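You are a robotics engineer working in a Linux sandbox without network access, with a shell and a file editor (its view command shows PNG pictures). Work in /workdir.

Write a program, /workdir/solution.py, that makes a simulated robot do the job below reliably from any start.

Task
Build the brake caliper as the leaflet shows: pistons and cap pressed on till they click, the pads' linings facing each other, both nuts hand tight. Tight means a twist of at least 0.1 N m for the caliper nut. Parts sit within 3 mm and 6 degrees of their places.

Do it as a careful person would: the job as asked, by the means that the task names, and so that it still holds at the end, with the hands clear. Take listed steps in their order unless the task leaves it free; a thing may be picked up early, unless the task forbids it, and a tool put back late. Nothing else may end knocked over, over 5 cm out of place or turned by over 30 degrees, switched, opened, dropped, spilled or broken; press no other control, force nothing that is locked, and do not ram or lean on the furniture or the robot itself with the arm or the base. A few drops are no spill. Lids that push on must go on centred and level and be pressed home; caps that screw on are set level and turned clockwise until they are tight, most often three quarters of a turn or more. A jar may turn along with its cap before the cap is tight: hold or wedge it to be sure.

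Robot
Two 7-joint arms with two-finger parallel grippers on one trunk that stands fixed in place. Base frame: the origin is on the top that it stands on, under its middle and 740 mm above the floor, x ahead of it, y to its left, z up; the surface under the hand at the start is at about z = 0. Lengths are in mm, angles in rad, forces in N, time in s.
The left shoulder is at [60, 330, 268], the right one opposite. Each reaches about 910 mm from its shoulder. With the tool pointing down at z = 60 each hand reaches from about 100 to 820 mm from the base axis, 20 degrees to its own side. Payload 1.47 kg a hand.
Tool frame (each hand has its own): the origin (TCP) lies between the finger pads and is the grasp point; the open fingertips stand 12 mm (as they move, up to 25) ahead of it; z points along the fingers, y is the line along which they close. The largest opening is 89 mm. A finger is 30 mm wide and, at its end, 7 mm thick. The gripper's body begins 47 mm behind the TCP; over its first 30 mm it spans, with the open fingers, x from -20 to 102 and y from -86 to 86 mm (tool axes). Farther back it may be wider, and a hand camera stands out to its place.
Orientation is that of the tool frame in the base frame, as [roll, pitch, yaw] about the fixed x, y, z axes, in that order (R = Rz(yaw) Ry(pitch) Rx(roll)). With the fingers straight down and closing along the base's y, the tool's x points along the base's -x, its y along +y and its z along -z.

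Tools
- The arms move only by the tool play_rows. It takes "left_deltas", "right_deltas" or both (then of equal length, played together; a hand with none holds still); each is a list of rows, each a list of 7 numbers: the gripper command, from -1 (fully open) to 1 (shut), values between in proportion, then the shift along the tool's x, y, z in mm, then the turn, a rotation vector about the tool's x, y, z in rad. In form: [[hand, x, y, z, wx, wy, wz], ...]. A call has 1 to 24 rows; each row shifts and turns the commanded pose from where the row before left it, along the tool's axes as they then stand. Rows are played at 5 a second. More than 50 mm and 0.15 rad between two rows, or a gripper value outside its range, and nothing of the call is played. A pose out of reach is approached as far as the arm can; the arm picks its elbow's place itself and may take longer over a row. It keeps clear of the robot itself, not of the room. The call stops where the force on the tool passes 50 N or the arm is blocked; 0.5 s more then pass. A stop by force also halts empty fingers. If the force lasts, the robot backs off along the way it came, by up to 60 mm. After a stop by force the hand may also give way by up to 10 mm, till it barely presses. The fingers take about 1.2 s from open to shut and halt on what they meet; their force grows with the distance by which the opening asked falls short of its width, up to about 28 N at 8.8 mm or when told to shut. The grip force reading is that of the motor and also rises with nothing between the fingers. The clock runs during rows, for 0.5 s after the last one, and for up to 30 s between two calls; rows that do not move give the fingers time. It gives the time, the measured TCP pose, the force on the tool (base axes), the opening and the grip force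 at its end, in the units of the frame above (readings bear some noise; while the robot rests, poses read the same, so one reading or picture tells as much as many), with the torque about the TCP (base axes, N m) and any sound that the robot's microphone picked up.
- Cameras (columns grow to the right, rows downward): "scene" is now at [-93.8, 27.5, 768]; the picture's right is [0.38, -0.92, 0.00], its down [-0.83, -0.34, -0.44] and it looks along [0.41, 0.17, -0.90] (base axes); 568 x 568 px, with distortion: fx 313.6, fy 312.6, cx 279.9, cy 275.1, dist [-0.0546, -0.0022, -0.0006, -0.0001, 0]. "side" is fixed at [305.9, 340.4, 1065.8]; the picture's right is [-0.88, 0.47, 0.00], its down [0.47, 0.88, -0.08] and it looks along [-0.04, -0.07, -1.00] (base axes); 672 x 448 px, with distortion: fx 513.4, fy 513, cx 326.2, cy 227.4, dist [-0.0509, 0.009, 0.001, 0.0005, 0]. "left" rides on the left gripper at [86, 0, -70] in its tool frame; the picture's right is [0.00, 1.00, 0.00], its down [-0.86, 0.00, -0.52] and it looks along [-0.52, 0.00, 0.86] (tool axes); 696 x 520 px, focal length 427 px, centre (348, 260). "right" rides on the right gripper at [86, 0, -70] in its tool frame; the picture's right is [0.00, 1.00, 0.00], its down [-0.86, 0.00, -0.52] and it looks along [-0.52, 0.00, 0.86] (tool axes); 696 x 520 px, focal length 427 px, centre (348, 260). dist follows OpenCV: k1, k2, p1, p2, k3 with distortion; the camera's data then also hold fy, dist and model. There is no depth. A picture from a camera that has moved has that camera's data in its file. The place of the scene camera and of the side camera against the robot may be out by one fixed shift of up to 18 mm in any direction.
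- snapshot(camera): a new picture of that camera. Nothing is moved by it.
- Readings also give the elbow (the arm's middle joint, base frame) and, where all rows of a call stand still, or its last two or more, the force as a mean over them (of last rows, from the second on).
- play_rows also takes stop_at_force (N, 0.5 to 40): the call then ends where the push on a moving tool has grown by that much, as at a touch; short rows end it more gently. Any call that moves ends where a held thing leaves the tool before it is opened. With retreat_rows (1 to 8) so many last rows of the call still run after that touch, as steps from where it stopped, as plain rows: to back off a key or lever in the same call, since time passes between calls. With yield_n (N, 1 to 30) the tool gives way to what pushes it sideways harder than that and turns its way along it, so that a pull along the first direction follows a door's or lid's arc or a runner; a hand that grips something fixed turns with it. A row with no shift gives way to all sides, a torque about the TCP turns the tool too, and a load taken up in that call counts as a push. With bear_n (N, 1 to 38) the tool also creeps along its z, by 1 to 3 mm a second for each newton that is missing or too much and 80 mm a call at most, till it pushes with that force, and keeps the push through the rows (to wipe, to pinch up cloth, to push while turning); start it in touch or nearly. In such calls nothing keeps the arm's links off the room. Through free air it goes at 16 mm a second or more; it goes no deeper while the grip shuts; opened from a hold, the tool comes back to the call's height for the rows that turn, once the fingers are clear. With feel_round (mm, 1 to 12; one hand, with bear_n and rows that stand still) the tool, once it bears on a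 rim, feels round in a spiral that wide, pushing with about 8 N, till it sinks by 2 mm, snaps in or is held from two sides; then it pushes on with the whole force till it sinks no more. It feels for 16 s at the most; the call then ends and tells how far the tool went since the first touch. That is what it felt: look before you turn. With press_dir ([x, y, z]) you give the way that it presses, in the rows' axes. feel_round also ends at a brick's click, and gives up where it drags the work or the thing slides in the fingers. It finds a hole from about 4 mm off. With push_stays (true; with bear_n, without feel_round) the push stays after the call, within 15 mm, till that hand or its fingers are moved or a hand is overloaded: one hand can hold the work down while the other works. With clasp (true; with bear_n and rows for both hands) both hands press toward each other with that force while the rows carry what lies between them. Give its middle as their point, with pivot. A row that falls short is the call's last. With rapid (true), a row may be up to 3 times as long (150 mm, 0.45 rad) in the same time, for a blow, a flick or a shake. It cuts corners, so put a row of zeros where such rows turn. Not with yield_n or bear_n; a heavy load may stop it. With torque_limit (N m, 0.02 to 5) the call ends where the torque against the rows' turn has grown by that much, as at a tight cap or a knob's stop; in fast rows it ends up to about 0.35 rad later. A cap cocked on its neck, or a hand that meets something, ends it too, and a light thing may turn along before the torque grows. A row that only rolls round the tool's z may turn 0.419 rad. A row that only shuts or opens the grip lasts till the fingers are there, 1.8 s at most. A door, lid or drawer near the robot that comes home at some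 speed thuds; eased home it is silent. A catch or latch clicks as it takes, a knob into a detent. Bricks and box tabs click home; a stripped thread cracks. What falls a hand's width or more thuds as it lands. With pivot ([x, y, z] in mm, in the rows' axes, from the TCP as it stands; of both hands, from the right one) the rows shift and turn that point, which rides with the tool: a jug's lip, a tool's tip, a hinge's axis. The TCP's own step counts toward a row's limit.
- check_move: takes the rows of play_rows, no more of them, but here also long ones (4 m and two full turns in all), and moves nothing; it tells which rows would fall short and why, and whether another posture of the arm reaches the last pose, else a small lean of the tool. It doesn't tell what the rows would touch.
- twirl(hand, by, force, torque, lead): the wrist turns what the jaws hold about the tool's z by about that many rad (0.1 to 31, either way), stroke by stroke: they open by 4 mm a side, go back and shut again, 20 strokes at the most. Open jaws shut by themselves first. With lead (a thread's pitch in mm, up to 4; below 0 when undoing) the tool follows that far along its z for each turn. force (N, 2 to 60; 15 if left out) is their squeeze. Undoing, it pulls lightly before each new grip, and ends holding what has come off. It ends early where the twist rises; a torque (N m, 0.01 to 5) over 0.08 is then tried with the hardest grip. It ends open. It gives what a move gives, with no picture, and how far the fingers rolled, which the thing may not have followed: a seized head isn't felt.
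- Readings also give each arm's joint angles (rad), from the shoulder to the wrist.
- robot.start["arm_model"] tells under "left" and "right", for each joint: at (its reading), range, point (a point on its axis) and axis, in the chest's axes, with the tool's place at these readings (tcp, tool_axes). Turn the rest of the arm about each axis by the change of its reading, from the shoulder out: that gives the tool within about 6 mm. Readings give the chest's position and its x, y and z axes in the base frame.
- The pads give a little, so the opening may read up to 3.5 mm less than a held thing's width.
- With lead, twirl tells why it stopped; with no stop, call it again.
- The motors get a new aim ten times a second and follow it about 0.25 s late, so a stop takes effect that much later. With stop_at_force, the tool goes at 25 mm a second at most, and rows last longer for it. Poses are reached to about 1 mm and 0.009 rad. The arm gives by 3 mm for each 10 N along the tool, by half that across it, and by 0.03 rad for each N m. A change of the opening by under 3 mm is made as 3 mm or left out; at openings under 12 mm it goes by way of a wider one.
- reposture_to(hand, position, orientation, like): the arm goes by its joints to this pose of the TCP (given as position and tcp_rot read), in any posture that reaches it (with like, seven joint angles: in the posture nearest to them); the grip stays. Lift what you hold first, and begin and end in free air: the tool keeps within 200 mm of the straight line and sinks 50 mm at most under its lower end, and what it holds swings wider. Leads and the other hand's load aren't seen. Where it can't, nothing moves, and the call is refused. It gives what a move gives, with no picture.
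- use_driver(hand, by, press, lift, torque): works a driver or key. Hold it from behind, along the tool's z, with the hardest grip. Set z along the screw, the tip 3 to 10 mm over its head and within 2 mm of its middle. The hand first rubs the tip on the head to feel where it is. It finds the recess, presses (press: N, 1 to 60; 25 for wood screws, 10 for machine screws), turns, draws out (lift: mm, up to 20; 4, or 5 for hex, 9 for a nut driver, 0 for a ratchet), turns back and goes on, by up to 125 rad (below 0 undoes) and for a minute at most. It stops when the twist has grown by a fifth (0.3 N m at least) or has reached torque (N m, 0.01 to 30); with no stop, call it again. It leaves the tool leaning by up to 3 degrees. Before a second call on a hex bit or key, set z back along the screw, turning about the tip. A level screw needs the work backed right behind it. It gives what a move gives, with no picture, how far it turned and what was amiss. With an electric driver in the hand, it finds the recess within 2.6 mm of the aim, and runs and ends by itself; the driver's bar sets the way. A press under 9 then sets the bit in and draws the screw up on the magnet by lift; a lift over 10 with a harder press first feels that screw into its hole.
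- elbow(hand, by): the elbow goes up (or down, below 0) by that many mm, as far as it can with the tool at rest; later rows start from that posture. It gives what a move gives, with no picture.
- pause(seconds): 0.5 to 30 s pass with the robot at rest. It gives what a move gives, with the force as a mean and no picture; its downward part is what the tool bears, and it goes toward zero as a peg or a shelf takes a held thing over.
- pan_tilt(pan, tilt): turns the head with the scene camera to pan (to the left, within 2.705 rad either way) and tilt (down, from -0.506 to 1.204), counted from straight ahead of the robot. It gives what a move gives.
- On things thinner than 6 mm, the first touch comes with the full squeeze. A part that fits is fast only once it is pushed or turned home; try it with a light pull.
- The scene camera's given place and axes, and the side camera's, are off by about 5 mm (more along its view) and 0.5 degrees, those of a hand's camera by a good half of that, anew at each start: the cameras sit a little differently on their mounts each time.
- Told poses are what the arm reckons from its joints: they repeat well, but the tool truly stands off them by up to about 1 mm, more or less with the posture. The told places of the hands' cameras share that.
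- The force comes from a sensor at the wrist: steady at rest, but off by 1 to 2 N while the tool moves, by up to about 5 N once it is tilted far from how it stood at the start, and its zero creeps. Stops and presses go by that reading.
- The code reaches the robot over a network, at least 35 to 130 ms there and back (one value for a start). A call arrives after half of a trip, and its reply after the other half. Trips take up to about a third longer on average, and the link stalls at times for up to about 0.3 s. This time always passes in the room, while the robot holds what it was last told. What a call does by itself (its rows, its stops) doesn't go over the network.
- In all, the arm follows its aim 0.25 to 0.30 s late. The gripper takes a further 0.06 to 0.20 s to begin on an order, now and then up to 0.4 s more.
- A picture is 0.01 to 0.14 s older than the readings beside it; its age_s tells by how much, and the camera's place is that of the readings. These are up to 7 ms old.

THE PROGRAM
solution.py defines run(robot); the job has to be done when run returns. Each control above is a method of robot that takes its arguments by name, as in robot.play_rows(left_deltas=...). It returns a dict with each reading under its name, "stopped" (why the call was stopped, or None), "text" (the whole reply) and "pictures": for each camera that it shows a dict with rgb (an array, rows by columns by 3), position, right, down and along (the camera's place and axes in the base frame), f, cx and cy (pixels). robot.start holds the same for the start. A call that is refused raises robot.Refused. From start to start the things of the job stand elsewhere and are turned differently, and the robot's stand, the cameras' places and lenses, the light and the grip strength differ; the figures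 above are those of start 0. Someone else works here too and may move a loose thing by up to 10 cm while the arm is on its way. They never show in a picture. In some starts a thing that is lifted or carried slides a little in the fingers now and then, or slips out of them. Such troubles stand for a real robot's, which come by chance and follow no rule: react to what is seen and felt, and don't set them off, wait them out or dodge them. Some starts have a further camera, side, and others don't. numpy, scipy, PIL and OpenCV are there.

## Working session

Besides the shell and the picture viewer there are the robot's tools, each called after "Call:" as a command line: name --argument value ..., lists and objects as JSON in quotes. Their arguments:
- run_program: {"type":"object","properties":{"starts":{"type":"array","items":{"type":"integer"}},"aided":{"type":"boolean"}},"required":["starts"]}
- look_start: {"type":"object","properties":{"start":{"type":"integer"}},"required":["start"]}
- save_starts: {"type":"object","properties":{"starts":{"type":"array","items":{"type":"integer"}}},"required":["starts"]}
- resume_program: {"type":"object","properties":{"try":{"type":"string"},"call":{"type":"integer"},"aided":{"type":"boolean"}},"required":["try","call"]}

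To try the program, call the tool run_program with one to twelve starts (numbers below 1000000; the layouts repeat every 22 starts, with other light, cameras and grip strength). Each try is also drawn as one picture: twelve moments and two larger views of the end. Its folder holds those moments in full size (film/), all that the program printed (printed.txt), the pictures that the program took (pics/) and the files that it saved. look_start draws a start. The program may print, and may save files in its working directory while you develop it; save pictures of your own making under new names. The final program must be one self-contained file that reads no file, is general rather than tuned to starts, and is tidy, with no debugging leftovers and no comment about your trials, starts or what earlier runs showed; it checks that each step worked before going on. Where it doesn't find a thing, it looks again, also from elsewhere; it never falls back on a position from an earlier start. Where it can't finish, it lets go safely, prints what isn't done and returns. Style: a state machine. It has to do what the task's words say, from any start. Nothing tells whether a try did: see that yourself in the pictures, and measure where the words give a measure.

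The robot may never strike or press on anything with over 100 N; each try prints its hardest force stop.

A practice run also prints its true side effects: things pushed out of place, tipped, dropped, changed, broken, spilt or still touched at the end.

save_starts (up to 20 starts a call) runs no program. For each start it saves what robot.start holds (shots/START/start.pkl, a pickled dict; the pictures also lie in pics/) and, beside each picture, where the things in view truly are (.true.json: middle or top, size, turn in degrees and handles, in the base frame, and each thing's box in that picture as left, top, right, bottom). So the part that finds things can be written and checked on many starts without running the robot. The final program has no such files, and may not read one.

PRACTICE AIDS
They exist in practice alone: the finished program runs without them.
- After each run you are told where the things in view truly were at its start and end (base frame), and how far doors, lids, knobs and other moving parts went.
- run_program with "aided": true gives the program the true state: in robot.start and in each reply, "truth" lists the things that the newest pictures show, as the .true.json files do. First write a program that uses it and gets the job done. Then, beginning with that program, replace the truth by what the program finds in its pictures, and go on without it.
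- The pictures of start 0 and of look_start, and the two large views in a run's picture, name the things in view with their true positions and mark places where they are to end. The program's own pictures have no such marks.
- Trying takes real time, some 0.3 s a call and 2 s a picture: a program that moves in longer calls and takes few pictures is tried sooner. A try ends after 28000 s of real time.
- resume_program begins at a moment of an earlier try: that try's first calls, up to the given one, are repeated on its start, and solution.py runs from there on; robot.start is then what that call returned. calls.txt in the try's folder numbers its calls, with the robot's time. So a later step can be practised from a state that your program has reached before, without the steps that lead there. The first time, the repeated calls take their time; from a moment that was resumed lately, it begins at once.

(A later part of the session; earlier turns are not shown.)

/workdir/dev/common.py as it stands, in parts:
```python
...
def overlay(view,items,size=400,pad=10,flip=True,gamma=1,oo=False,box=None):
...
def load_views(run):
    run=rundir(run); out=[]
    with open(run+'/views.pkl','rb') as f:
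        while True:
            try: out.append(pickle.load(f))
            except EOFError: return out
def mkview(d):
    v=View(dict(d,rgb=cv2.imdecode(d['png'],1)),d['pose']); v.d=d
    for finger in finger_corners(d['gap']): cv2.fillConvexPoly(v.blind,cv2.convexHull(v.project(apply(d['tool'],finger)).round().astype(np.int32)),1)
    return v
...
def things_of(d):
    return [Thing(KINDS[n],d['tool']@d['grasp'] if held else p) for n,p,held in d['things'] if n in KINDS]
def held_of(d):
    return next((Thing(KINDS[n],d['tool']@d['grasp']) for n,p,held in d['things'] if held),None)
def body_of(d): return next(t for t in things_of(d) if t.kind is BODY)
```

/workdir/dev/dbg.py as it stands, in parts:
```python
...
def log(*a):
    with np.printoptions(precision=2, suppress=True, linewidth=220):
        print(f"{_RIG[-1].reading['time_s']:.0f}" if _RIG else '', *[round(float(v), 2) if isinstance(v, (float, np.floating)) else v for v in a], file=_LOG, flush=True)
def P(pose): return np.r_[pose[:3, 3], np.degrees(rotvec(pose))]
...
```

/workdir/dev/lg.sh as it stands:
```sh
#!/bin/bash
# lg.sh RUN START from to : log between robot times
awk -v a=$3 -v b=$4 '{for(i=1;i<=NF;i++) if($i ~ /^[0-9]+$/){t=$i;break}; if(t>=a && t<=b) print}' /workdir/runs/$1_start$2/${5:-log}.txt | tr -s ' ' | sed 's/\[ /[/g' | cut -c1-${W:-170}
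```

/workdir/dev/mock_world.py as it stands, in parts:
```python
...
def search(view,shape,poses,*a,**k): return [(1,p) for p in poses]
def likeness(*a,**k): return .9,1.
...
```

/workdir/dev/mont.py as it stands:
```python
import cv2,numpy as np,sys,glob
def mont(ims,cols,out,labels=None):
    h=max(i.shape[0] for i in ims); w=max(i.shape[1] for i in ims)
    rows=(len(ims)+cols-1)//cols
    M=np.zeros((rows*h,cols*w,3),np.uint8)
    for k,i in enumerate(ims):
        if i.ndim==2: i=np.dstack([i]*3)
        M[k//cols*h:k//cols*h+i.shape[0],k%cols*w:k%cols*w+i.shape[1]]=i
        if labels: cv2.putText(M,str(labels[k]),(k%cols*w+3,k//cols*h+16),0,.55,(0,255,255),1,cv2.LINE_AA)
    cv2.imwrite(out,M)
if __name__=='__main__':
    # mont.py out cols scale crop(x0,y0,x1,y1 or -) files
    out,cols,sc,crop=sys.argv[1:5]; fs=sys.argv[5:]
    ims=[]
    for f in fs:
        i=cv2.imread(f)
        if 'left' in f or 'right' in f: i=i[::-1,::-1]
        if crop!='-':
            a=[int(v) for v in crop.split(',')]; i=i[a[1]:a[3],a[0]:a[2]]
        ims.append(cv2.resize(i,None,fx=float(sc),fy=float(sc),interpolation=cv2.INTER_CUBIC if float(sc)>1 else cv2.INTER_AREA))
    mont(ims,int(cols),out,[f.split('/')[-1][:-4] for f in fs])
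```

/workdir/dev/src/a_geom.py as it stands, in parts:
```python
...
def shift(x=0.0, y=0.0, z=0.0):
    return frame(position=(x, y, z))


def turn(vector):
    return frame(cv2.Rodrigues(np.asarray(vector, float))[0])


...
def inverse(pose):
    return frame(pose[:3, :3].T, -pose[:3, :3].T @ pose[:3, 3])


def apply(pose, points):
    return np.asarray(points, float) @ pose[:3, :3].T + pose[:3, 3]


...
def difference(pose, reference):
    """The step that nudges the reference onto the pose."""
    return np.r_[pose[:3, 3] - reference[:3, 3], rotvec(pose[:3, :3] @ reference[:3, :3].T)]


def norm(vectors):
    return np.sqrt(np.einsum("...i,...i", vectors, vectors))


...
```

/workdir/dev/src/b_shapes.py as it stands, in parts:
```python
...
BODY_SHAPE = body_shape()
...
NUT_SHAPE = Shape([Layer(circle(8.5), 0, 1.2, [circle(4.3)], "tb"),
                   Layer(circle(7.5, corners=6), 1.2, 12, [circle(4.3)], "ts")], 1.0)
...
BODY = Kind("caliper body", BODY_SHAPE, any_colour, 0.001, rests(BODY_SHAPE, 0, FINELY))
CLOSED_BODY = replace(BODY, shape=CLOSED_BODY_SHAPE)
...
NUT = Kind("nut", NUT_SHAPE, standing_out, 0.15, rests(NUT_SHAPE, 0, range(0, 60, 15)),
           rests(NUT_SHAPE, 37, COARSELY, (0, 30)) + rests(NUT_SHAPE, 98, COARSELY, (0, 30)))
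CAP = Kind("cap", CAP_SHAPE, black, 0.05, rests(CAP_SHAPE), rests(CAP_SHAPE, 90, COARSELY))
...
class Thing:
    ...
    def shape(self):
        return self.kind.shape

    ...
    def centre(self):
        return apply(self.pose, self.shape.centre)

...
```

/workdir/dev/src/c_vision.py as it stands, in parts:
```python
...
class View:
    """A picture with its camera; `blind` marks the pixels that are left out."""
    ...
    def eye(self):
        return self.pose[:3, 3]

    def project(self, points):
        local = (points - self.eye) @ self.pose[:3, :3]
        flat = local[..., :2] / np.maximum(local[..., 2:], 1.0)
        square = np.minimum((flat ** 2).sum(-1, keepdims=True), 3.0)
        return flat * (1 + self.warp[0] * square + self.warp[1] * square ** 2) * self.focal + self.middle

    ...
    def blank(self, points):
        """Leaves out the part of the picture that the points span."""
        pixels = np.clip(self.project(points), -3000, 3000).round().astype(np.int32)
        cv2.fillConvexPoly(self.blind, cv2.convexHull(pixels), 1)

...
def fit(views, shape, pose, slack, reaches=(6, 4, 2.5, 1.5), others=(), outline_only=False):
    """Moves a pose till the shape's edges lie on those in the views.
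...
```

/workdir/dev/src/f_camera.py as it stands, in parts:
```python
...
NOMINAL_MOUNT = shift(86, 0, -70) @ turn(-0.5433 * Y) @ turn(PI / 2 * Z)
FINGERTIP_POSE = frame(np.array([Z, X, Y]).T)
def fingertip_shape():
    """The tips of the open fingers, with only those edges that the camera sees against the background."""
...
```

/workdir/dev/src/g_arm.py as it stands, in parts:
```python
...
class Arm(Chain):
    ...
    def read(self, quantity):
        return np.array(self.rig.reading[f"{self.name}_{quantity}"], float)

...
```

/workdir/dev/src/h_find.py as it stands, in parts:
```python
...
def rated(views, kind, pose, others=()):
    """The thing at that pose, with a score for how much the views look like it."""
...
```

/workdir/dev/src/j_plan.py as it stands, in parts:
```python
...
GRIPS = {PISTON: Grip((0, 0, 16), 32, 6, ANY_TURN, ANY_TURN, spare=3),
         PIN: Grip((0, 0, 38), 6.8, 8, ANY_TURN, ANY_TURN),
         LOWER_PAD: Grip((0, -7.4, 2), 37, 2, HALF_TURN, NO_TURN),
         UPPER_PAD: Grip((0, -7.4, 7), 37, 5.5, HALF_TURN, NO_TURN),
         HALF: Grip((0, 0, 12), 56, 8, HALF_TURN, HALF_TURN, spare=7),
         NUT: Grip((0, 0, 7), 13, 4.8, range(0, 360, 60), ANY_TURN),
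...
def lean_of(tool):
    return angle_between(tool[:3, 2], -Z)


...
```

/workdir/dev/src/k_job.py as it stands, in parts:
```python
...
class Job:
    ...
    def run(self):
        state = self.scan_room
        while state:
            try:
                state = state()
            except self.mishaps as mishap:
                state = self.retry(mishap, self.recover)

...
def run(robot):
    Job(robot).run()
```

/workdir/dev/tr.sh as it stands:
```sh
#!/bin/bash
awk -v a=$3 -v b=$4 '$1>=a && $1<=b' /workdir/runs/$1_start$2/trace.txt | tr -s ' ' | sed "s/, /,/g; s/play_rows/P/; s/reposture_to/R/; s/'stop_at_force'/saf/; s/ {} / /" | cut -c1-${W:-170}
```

View /workdir/v/a.png

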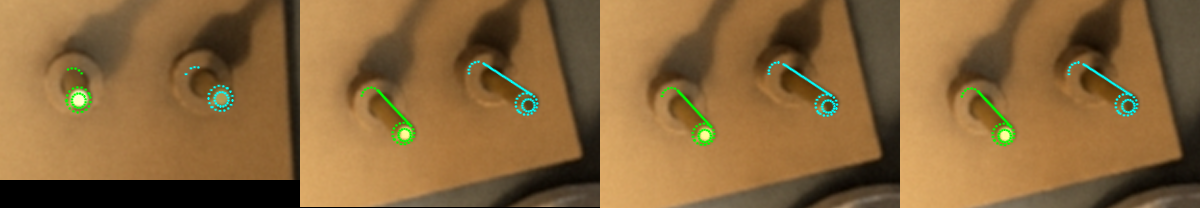

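```bash
cd /workdir; grep -n "nut" runs/029_start269/log.txt | head -1 | cut -c1-30; W=170 dev/lg.sh 029 269 1330 2400 | grep -v "survey" | cut -c1-150; grep twirl runs/029_start269/trace.txt | tr -s ' ' | sed "s/{'by[^}]*}//; s/, /,/g" | cut -c1-230
```

```text
1:v0 v1 v2 v3 54 == survey pis
v96 1351 == pick uter half cpu3 right [0. 0. 25.91] lean 17.17 gap 55.6 28.0 q6 1.06 
1358 grasp [-0.07 -0.02 0.03 0.19 0.45 0.21] 0.53 
v97 1358 body [0.07 -0.07 -0.19 -0.05 -0.04 0.06] z -0.05 0.44 
1361 grasp [-0.01 -0.01 0.03 0.07 -0.06 -0. ] 0.54 
v98 1361 body [0. 0. 0. 0. 0. 0.] z -0.05 0.37 
1371 release [-0.56 0.52 -0.3 0.16 -0.06 -0.08] F [-0.2 -1.1 -2.6]
1374 == insert uter half cpu3 q6 1.0
v99 v100 1384 body [-0.42 0.17 -0.07 0.05 0.05 0.03] z -0.12 0.73 
1384 pinned uter half [-0.33 0.64 0.12] tilt 0.17 0.62
1384 == check uter half cpu2
1384 TRUE body [193.0, 203.0] -76.0 ([-0.2, -1.0, 102.0], 0)
v101 v102 1396 pinned nut [0.1 -0.05 0.43] tilt 1.53 0.76
1396 == inspect nut cpu4 [156.41 -16.04 15.42] tilt 0.0 score 0.76
v103 1421 == pick nut cpu11 right [8.16 -0. 27.34] lean 9.91 gap 12.8 27.3 q6 0.65 
1426 grasp [0.02 -0.02 0.04 -0.05 0.06 -0.12] 0.73 
v104 1426 body [0.15 0.09 -0.22 0.04 0.09 -0.13] z -0.34 0.72 
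1430 grasp [0.02 0. -0. -0.02 0.06 0.11] 0.76 
v105 1430 body [-0.16 0.54 0.07 0.02 -0.02 -0.05] z -0.27 0.72 
1438 release [0.76 -1.68 8.25 0.1 -0.42 74.92] F [-0.2 -1. -0.3]
1441 == insert nut cpu2 q6 0.84
v106 1447 body [-0.22 -1.04 0.15 -0.03 -0.03 -0.04] z -0.12 0.68 
1619 == screw nut cpu2 True
v107 v108 1627 body [0.28 -0.21 0.02 -0.01 -0.02 -0.02] z -0.1 0.72 
1627 pinned nut [-0.02 -0.09 0.31] tilt 2.64 0.78
1627 == check nut cpu2
1627 TRUE body [193.0, 203.0] -76.0 ([57.5, -0.9, 112.0], 0)
v109 v110 1658 pinned nut [0.86 0.16 0.13] tilt 6.66 0.67
1658 == inspect nut cpu5 [125.56 -90.72 6.15] tilt 0.0 score 0.67
v111 1677 == pick nut cpu3 left [8.16 0. 27.34] lean 9.91 gap 12.8 27.7 q6 0.79 
1686 grasp [0.03 -0.06 -0.72 -0.02 0.45 0.02] 0.76 
v112 1686 body [1.52 1.53 0.09 -0.02 -0.04 0.53] z -0.01 0.31 
1689 grasp [0.03 0.02 0.01 0.15 0.14 0.08] 0.78 
v113 1689 body [0.01 -0.11 0.15 -0.05 -0.01 0.16] z 0.15 0.33 
1694 release [-0. -0.63 8.47 0.19 -0.18 -164.77] F [-0.7 0.2 -0.5]
1696 == insert nut cpu2 q6 1.66
v114 1711 body [0.82 -3.98 0.29 -0.05 0.06 -0.08] z 0.44 0.6 
2026 == screw nut cpu2 False
v115 v116 2044 body [-2.39 3.83 -0.3 0.08 -0.14 -0.23] z 0.14 0.61 
2044 pinned nut [-0.04 -0.1 0.56] tilt 4.21 0.74
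2044 == check nut cpu2
2044 TRUE body [193.0, 203.0] -76.0 ([57.5, -0.9, 112.0], 0) ([-56.8, -0.3, 112.0], 0)
v117 2059 body [2.95 -2.63 -0.31 0. 0.01 0.06] z -0.17 0.71 
2082 == screw nut cpu1 True
v118 v119 2106 body [-4.19 2.83 0.31 0.2 0.31 -0.1 ] z 0.14 0.76 
2106 pinned nut [0.08 -0.19 2.54] tilt 2.13 0.85
2106 == check nut cpu3
2106 TRUE body [193.0, 203.0] -76.0 ([57.5, -0.9, 112.0], 0) ([-56.8, -0.3, 112.0], 0)
v120 2124 !! refit_body Setback('the body is not where it was')
2124 !! screw Setback('the body is not where it was')
2126 == recover nut cpu0
v125 v126 2219 body [0.68 -0.78 -0.66 -0. 0.12 1.35] z -0.66 0.71 0.67
v127 2234 body [4.07 -1.76 -0.1 -0.06 0.03 -0.43] z -0.76 0.71 
2258 == screw nut cpu2 True
v128 v129 2275 body [-2.97 2.54 0.57 0.07 -0.11 0.19] z -0.19 0.68 
2275 pinned nut [0.22 0.09 0.55] tilt 1.23 0.69
2275 == check nut cpu2
2275 TRUE body [193.0, 203.0] -76.0 ([57.5, -0.9, 112.0], 0) ([-56.8, -0.3, 112.0], 0)
v130 v131 2286 pinned cap [0.05 0.59 -0.6 ] tilt 0.84 0.84
2286 == inspect cap cpu2 [218.33 -54.86 14.91] tilt 0.0 score 0.84
v132 2304 == pick cap cpu5 left [0. 0. 28.22] lean 0.12 gap 10.8 9.7 q6 0.66 
2310 grasp [0. 0. 0.51 0.02 1.23 0.01] 0.67 
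v133 2310 body [0.49 0.6 0.15 0.03 0.07 -0.13] z -0.03 0.65 
2313 grasp [-0.02 -0.02 -0.44 -0.1 -0.47 -0.01] 0.68 
v134 2313 body [-0.04 0.23 0.09 0.08 0.06 -0.03] z 0.05 0.67 
2319 release [1.79 -0.11 -1.3 0.14 -0.3 60. ] F [-1.3 1.6 0.7]
2323 == insert cap cpu2 q6 1.55
v135 2326 body [-0.28 0.19 0.04 0.05 0.05 0.07] z 0.09 0.67 
2340 !! press Setback('the left arm falls short')
2342 == recover cap cpu0
1499.8 twirl right  [206.4,147.3,139.5] F [-0.6,-1.2,-1.0] M [0.13,-0.1,-0.01] gap 21.2 0.1 {'fingers rolled': 12.008,'strokes': 5}
1550.1 twirl right  [206.6,147.6,136.6] F [-0.6,-0.7,-0.6] M [0.05,-0.1,-0.02] gap 21.2 0.0 {'fingers rolled': 12.008,'strokes': 6}
1600.9 twirl right  [206.2,147.5,135.6] F [-1.1,-0.7,-0.7] M [0.06,-0.19,-0.02] gap 21.2 0.0 {'fingers rolled': 12.008,'strokes': 6}
1616.3 twirl right  [206.8,147.4,135.2] F [-0.7,-1.0,-0.8] M [0.1,-0.13,-0.02] gap 20.4 0.1 the twist at the wrist rose to the torque asked for {'fingers rolled': 1.815,'strokes': 3}
1782.9 twirl left  [180.6,256.6,138.9] F [-0.5,0.4,-0.4] M [-0.04,-0.07,0.01] gap 24.0 0.0 {'fingers rolled': 8.378,'strokes': 8}
1843.0 twirl left  [179.8,256.5,137.1] F [-0.8,0.5,-0.2] M [-0.07,-0.11,0.0] gap 24.0 0.0 {'fingers rolled': 7.33,'strokes': 7}
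1903.3 twirl left  [180.2,256.9,135.6] F [-1.0,0.8,-0.3] M [-0.1,-0.13,0.0] gap 24.0 0.1 {'fingers rolled': 7.33,'strokes': 7}
1963.7 twirl left  [180.8,257.1,134.2] F [-0.8,0.8,0.3] M [-0.11,-0.09,0.0] gap 24.0 0.1 {'fingers rolled': 7.33,'strokes': 7}
2023.8 twirl left  [180.1,256.7,133.5] F [-1.1,0.9,0.0] M [-0.13,-0.14,0.0] gap 24.0 0.1 {'fingers rolled': 7.33,'strokes': 7}
2079.5 twirl left  [181.1,257.1,135.1] F [-1.0,1.2,-0.2] M [-0.17,-0.13,0.0] gap 23.6 0.1 the twist at the wrist rose to the torque asked for {'fingers rolled': 1.309,'strokes': 2}
2254.5 twirl left  [180.7,256.6,134.8] F [-1.2,1.4,-0.4] M [-0.2,-0.16,0.01] gap 22.4 0.0 the twist at the wrist rose to the torque asked for {'fingers rolled': 1.309,'strokes': 2}
```

```bash
cd /workdir/dev; sed -n 40,70p common.py; cat > t.py <<'EOF'
from common import *
V=load_views((29,269)); ims=[]
for i in (112,114,120):
    v=mkview(V[i]); a=body_of(V[i]); b=body_of(V[i+1])
    ims.append(overlay(v,[(BODY_SHAPE,getattr(a,'pose',a) if not isinstance(a,tuple) else a[0].pose),(BODY_SHAPE,getattr(b,'pose',b) if not isinstance(b,tuple) else b[0].pose)],520,box=(0,0,696,520)))
mont(ims,3,'/workdir/v/a.png')
EOF
python3 t.py
```

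```text
        im=cv2.imdecode(V[i]['png'],1)[::-1,::-1,::-1]
        if crop: im=im[crop[1]:crop[3],crop[0]:crop[2]]
        im=(255*(im/255.)**gamma).astype(np.uint8)
        ims.append(cv2.resize(im,None,fx=scale,fy=scale,interpolation=cv2.INTER_AREA if scale<1 else cv2.INTER_CUBIC))
    mont(ims,cols,out,list(ids))

def rundir(run):
    if isinstance(run,str): return run
    if isinstance(run,tuple): return f'/workdir/runs/{run[0]:03d}_start{run[1]}'
    return glob.glob(f'/workdir/runs/{int(run):03d}_*')[0]
KINDS={k.name:k for k in (BODY,HALF,LOWER_PAD,UPPER_PAD,PISTON,PIN,NUT,CAP,PAD_BOARD,PARTS_BOARD,LEAFLET)}
def things_of(d):
    return [Thing(KINDS[n],d['tool']@d['grasp'] if held else p) for n,p,held in d['things'] if n in KINDS]
def held_of(d):
    return next((Thing(KINDS[n],d['tool']@d['grasp']) for n,p,held in d['things'] if held),None)
def body_of(d): return next(t for t in things_of(d) if t.kind is BODY)
```

View /workdir/v/a.png

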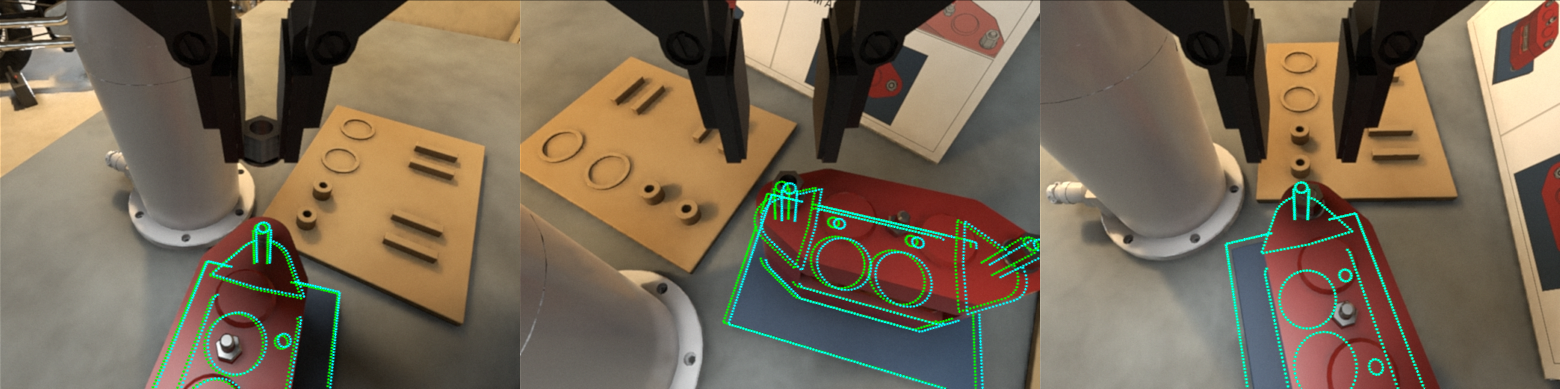

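```bash
cd /workdir/dev; cat > t.py <<'EOF'
import os; os.environ['OMP_NUM_THREADS']=os.environ['OPENBLAS_NUM_THREADS']='1'
from common import *
import re
from multiprocessing import Pool
def refit(views,kind,P,others):
    poses=[P@turn(Z*m) for m in (0,.02,-.02)]
    p=search(views[0],kind.shape,poses,6,others)[0][1]
    p=fit(views,kind.shape,p,[5,5,.5,.003,.003,.05],others=others)
    return p,rated(views,kind,p,others).score,likeness(views[0],kind.shape,P,others)[1]
def one(run):
    V=load_views(run); L=open(run+'/log.txt').read().split('\n'); out=[]
    k=[i for i,l in enumerate(L) if '== check uter half' in l]
    if not k: return out
    ref=None
    for l in L[k[-1]-3:]:
        m=re.match(r'v(\d+) v(\d+) \d+ +body',l)
        if m and int(m[2])+1<len(V): ref=body_of(V[int(m[2])+1]).pose
        m=re.match(r'v(\d+) \d+ +(body|grasp|!! refit)',l)
        if not m or ref is None: continue
        d=V[int(m[1])]; v=mkview(d); h=held_of(d)
        if h: v.blank(apply(h.pose,h.shape.corners))
        T=[t for t in things_of(d) if t.kind in GRIPS and norm(t.centre[:2]-ref[:2,3])<70 and 40<t.centre[2]<125 and not (h and norm(h.centre-t.centre)<1)]
        tip=d['tool'][:3,3]; loc=min([np.array([x,0,115.]) for x in (-57,0,57)],key=lambda q:norm(apply(ref,q)-tip))
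        a,sa,ha=refit([v],BODY,ref,T); b,sb,hb=refit([v],CLOSED_BODY,ref,[t for t in T if t.kind in (NUT,CAP)])
        out.append((int(run.split('start')[1]),int(m[1]),norm((apply(a,loc)-apply(ref,loc))[:2]),norm((apply(b,loc)-apply(ref,loc))[:2]),sa/np.sqrt(ha),sb/np.sqrt(hb),ha,hb))
    return out
with Pool(2) as p: R=np.array(sum(p.map(one,sorted(glob.glob('/workdir/runs/029_*')+glob.glob('/workdir/runs/023_*'))),[]))
print(len(R)); print(np.percentile(R[:,2:],[0,2,10,50,90,98,100],axis=0))
print(R[(R[:,2:4].max(1)>2.2)|(R[:,4:6].min(1)<.5)])
EOF
time python3 t.py
```

```text
168
[[0.03 0.01 0.37 0.49 0.27 0.4 ]
 [0.08 0.09 0.5  0.53 0.34 0.56]
 [0.16 0.19 0.6  0.59 0.56 0.63]
 [0.59 0.64 0.72 0.66 0.87 0.82]
 [1.42 1.47 0.81 0.77 1.   0.98]
 [2.84 2.38 0.88 0.86 1.   1.  ]
 [5.95 5.23 0.92 0.9  1.   1.  ]]
[[228.    70.     0.65   0.89   0.5    0.49   0.55   0.63]
 [231.   101.     2.39   2.     0.73   0.73   1.     0.76]
 [246.    62.     2.17   2.44   0.8    0.66   1.     0.99]
 [264.    89.     0.42   0.26   0.57   0.5    0.57   0.68]
 [269.   112.     1.72   1.7    0.47   0.55   0.47   0.57]
 [269.   113.     1.56   1.59   0.46   0.54   0.48   0.6 ]
 [269.   114.     3.08   2.26   0.64   0.6    0.94   0.94]
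 [269.   117.     3.94   4.19   0.76   0.72   0.9    0.79]
 [269.   120.     5.95   5.23   0.37   0.5    0.58   0.68]
 [269.   127.     4.79   4.73   0.74   0.73   0.89   0.78]
 [271.    82.     0.95   0.32   0.49   0.53   0.69   0.79]]
real	0m27.353s
user	0m48.800s
sys	0m1.500s
```

```bash
cd /workdir/dev; ls ../runs/029_start269/pics | head -5; cat > t.py <<'EOF'
from common import *
import json
for run in sorted(glob.glob('/workdir/runs/029_*')):
    V=load_views(run); o=[]
    for h in ('left','right'):
        d=[d for d in V if d['arm']==h][0]; M=inverse(d['tool'])@d['pose']
        o.append((difference(inverse(NOMINAL_MOUNT)@M,np.eye(4))*[1,1,1,57.3,57.3,57.3]).round(1)); o.append(round(d['f']))
    print(run[-3:],*o)
V=load_views((29,269)); print([(i,V[i]['arm']) for i in (114,115,117,118,120,125,127,128)])
tips=fingertip_shape(); ims=[]
for i in (2,50,115):
    d=V[i]; v=View(dict(d,rgb=cv2.imdecode(d['png'],1)),inverse(d['tool'])@d['pose']); print(d['arm'],d['gap'])
    ims.append(overlay(v,[(tips,FINGERTIP_POSE)],1000,oo=True,gamma=.7))
mont(ims[1:],1,'/workdir/v/a.png')
EOF
python3 t.py
```

```text
000_left.json
000_left.png
000_right.json
000_right.png
000_scene.json
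264 [ 1.8 -3.7 -0.   0.  -0.2 -0.1] 427 [-0.  -2.2  0.1  0.1  0.2  0. ] 427
266 [ 0.5 -0.7 -0.2  0.2  0.2  0.1] 427 [-0.3 -0.9  3.3  0.  -0.2 -0.1] 427
267 [ 1.   0.5 -2.1  0.3 -0.1 -0.1] 427 [ 3.2  1.2 -0.1  0.1  0.1  0.1] 427
269 [0.3 1.2 1.7 0.2 0.2 0.2] 427 [-0.1  0.9 -1.9  0.1 -0.   0.3] 427
271 [-1.2 -2.   2.4  0.3  0.2  0.1] 427 [ 2.   1.2 -1.5  0.  -0.1  0. ] 427
273 [-1.4 -0.7 -0.4  0.2  0.1 -0. ] 427 [-1.4 -1.5  2.   0.1 -0.1 -0.4] 427
274 [ 0.4 -0.1  1.4  0.1  0.   0. ] 427 [ 1.2  0.6 -3.3  0.  -0.3 -0.1] 427
276 [ 0.9 -1.  -0.3  0.1  0.1  0.2] 427 [ 0.2 -2.9  1.6 -0.2 -0.1  0. ] 427
277 [ 1.2  0.3 -2.  -0.1  0.   0. ] 427 [-2.1  0.8  4.9  0.3 -0.3 -0.2] 427
278 [-0.3  1.   4.6 -0.  -0.  -0.2] 427 [-1.8 -3.  -1.6 -0.1 -0.4 -0. ] 427
279 [ 1.3  1.9 -0.2  0.  -0.3 -0.3] 427 [ 0.9  2.8 -0.3  0.   0.1  0.1] 427
284 [-2.6 -4.  -2.7 -0.1  0.3  0.2] 427 [-1.1  1.5  2.2  0.1 -0.1 -0. ] 427
[(114, 'left'), (115, 'left'), (117, 'left'), (118, 'left'), (120, 'left'), (125, 'left'), (127, 'left'), (128, 'left')]
left 88.8
left 88.4
left 88.8
```

View /workdir/v/a.png

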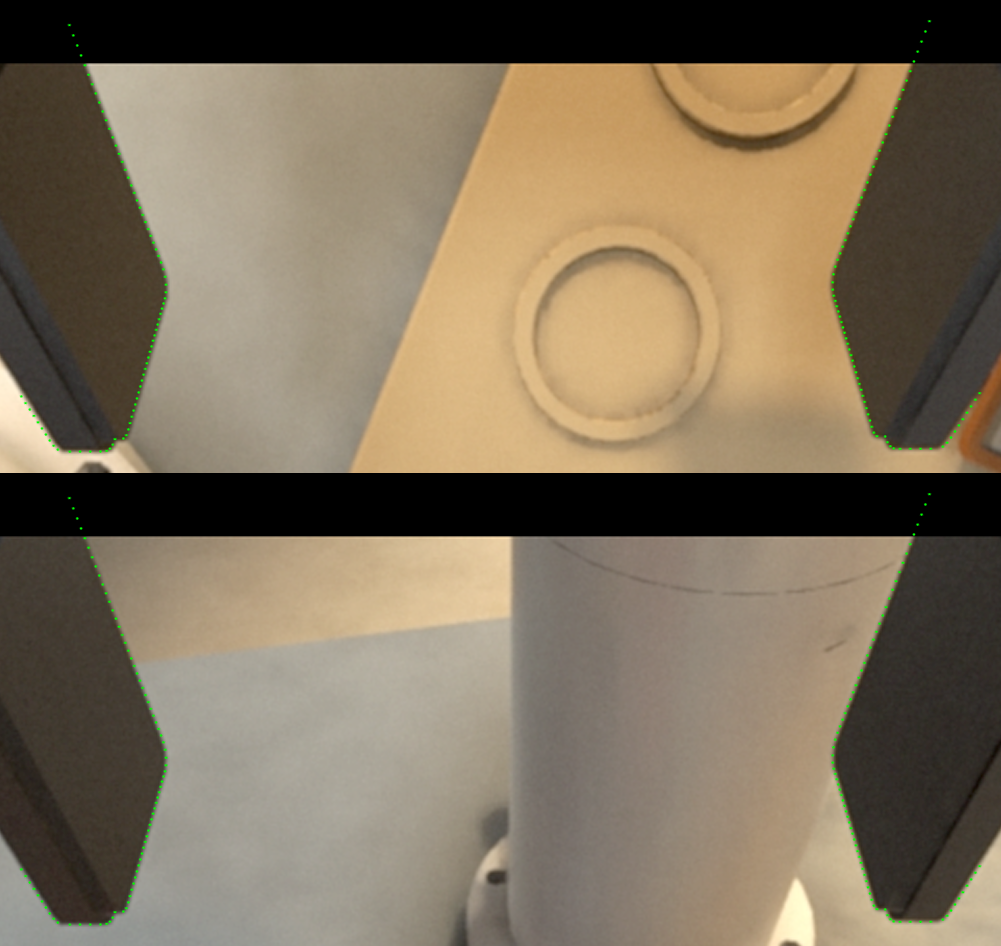

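```bash
cd /workdir; grep -n "check nut" runs/029_start276/log.txt | cut -c1-30; W=170 dev/lg.sh 029 276 1130 2100 | grep -v "survey\|body\|recover" | cut -c1-170; W=900 dev/lg.sh 029 276 1000 2100 | grep survey | grep -o "nut\[[^]]*\][0-9.]*$" | tr '\n' ' '
```

```text
121:1091 == check nut cpu1
170:2176 == check nut cpu1
v85 1137 !! pick Setback('the nut is not where it was')
v92 v93 1237 pinned nut [0.13 0.54 0.6 ] tilt 1.64 0.68
1237 == inspect nut cpu4 [112.98 -196.03 7.97] tilt 99.96 score 0.68
v94 1292 !! pick Setback('the fingers missed the nut')
v101 v102 1412 pinned nut [-0.13 0.03 0.2 ] tilt 0.71 0.77
1412 == inspect nut cpu4 [115.87 -202.86 8.1 ] tilt 97.22 score 0.77
v103 1463 !! pick Setback('the fingers missed the nut')
v110 v111 1591 pinned nut [-0.05 0.54 1.01] tilt 5.89 0.8
1591 == inspect nut cpu5 [120.59 -206.89 7.94] tilt 100.87 score 0.8
v112 1654 !! pick Setback('the fingers missed the nut')
v119 v120 1775 pinned nut [-2.64 -0.61 -0.78] tilt 160.98 0.73
1775 == inspect nut cpu5 [119.64 -212.42 8.01] tilt 96.99 score 0.73
v121 1826 == pick nut cpu26 right [-17.95 0. 19.59] lean 0.24 gap 14.8 28.1 q6 -0.76 ('LAYOVER', array([320. , -43.18, 4.5 ]), np.float64(32.0))
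1835 grasp [0.04 0.05 -0.17 0.09 -1.37 0.19] 0.82 
v122 1841 release [0.55 0.63 0.55 0.15 -0.03 0.03] F [0.4 -0.8 0.9]
1844 == set_down nut cpu1
1866 !! inspect Refused('it found no way there; nothing moved')
v129 v130 1962 pinned nut [-0.22 0.4 -1.33] tilt 3.31 0.63
1962 == inspect nut cpu3 [319.13 -42.18 4.67] tilt 0.0 score 0.63
v131 1979 == pick nut cpu4 left [-0. 0. 27.44] lean 0.34 gap 12.8 27.8 q6 0.92 
1984 grasp [-0. -0.02 -0.3 -0.09 0.24 -0.03] 0.56 
1987 grasp [-0.01 -0.01 -0.02 -0.05 0.09 -0.05] 0.59 
1991 release [0.23 0.22 7.59 0.17 -0.06 120.2 ] F [-0.5 0.9 1.2]
1994 == insert nut cpu2 q6 1.08
nut[113, -197, 7]0.75 nut[116, -203, 8]0.70 nut[121, -208, 7]0.73 nut[124, -212, 9]0.67 nut[318, -40, 6]0.77 
```

```bash
cd /workdir; for t in 1292 1463 1654 1824; do W=170 dev/tr.sh 029 276 $((t-4)) $((t+1)); echo; done; cd dev; cat > t.py <<'EOF'
from common import *
V=load_views((29,276)); ims=[]
for i in (94,103,112,121):
    d=V[i]; v=mkview(d); n=[t for t in things_of(d) if t.kind is NUT][-1]
    G=inverse(shift(z=-50)@d['tool'])@n.pose
    print(d['arm'],'gap',d['gap'],'lean',np.degrees(lean_of(d['tool'])).round(),'centre in tool',apply(G,[0,0,6]),'axis',G[:3,2])
    c=v.project(n.centre[None])[0]
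    ims.append(overlay(v,[(NUT_SHAPE,n.pose)],300,box=(*(c-50),*(c+50))))
mont(ims,4,'/workdir/v/a.png')
EOF
python3 t.py
```

```text
1288.2 P left [114.5,-178.2,52.4] F [0.3,1.3,0.0] M [-0.19,0.03,0.0] gap 28.4 0.1 
1290.6 P left {saf: 5} [114.1,-178.0,28.1] F [0.4,1.2,0.4] M [-0.15,0.05,-0.01] gap 28.4 0.0 
1292.0 P left [116.2,-179.0,33.4] F [1.5,4.1,10.7] M [-0.28,0.02,0.0] gap 0.0 21.9 

1460.8 P left {saf: 5} [115.8,-185.4,28.6] F [0.3,1.6,1.0] M [-0.22,0.04,-0.01] gap 28.8 0.1 
1462.8 P left [119.0,-187.1,35.0] F [0.1,1.7,1.0] M [-0.22,0.01,0.0] gap 0.0 22.2 stopped in row 1 (left hand): the held thing left the tool 
1463.8 P left [118.9,-187.6,35.4] F [0.0,1.7,0.8] M [-0.23,0.0,0.0] gap 6.0 0.1 

1652.1 P left {saf: 5} [118.4,-189.3,27.4] F [0.0,1.8,0.9] M [-0.24,0.01,-0.02] gap 28.8 0.1 
1653.7 P left [121.4,-191.8,34.1] F [2.5,2.4,8.7] M [-0.38,-0.07,0.04] gap 0.0 21.6 

1820.1 P right [119.5,-199.7,54.0] F [-0.1,-0.6,0.4] M [0.1,-0.01,0.0] gap 28.8 0.2 
1822.5 P right {saf: 5} [119.1,-199.4,28.5] F [-0.3,-0.6,0.5] M [0.1,-0.04,0.0] gap 28.8 0.1 
1823.8 P right [119.1,-199.5,28.5] F [-0.4,-0.5,0.4] M [0.09,-0.06,0.0] gap 14.8 27.6 

left gap 28.4 lean 10.0 centre in tool [-11.95   0.22  21.99] axis [ 1.  0. -0.]
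left gap 28.8 lean 10.0 centre in tool [-11.18  -0.62  22.62] axis [ 1.    0.   -0.05]
left gap 28.8 lean 10.0 centre in tool [-11.66   0.22  22.14] axis [ 1.   -0.    0.01]
right gap 28.8 lean 0.0 centre in tool [-11.86   0.17  20.59] axis [ 0.99 -0.    0.12]
```

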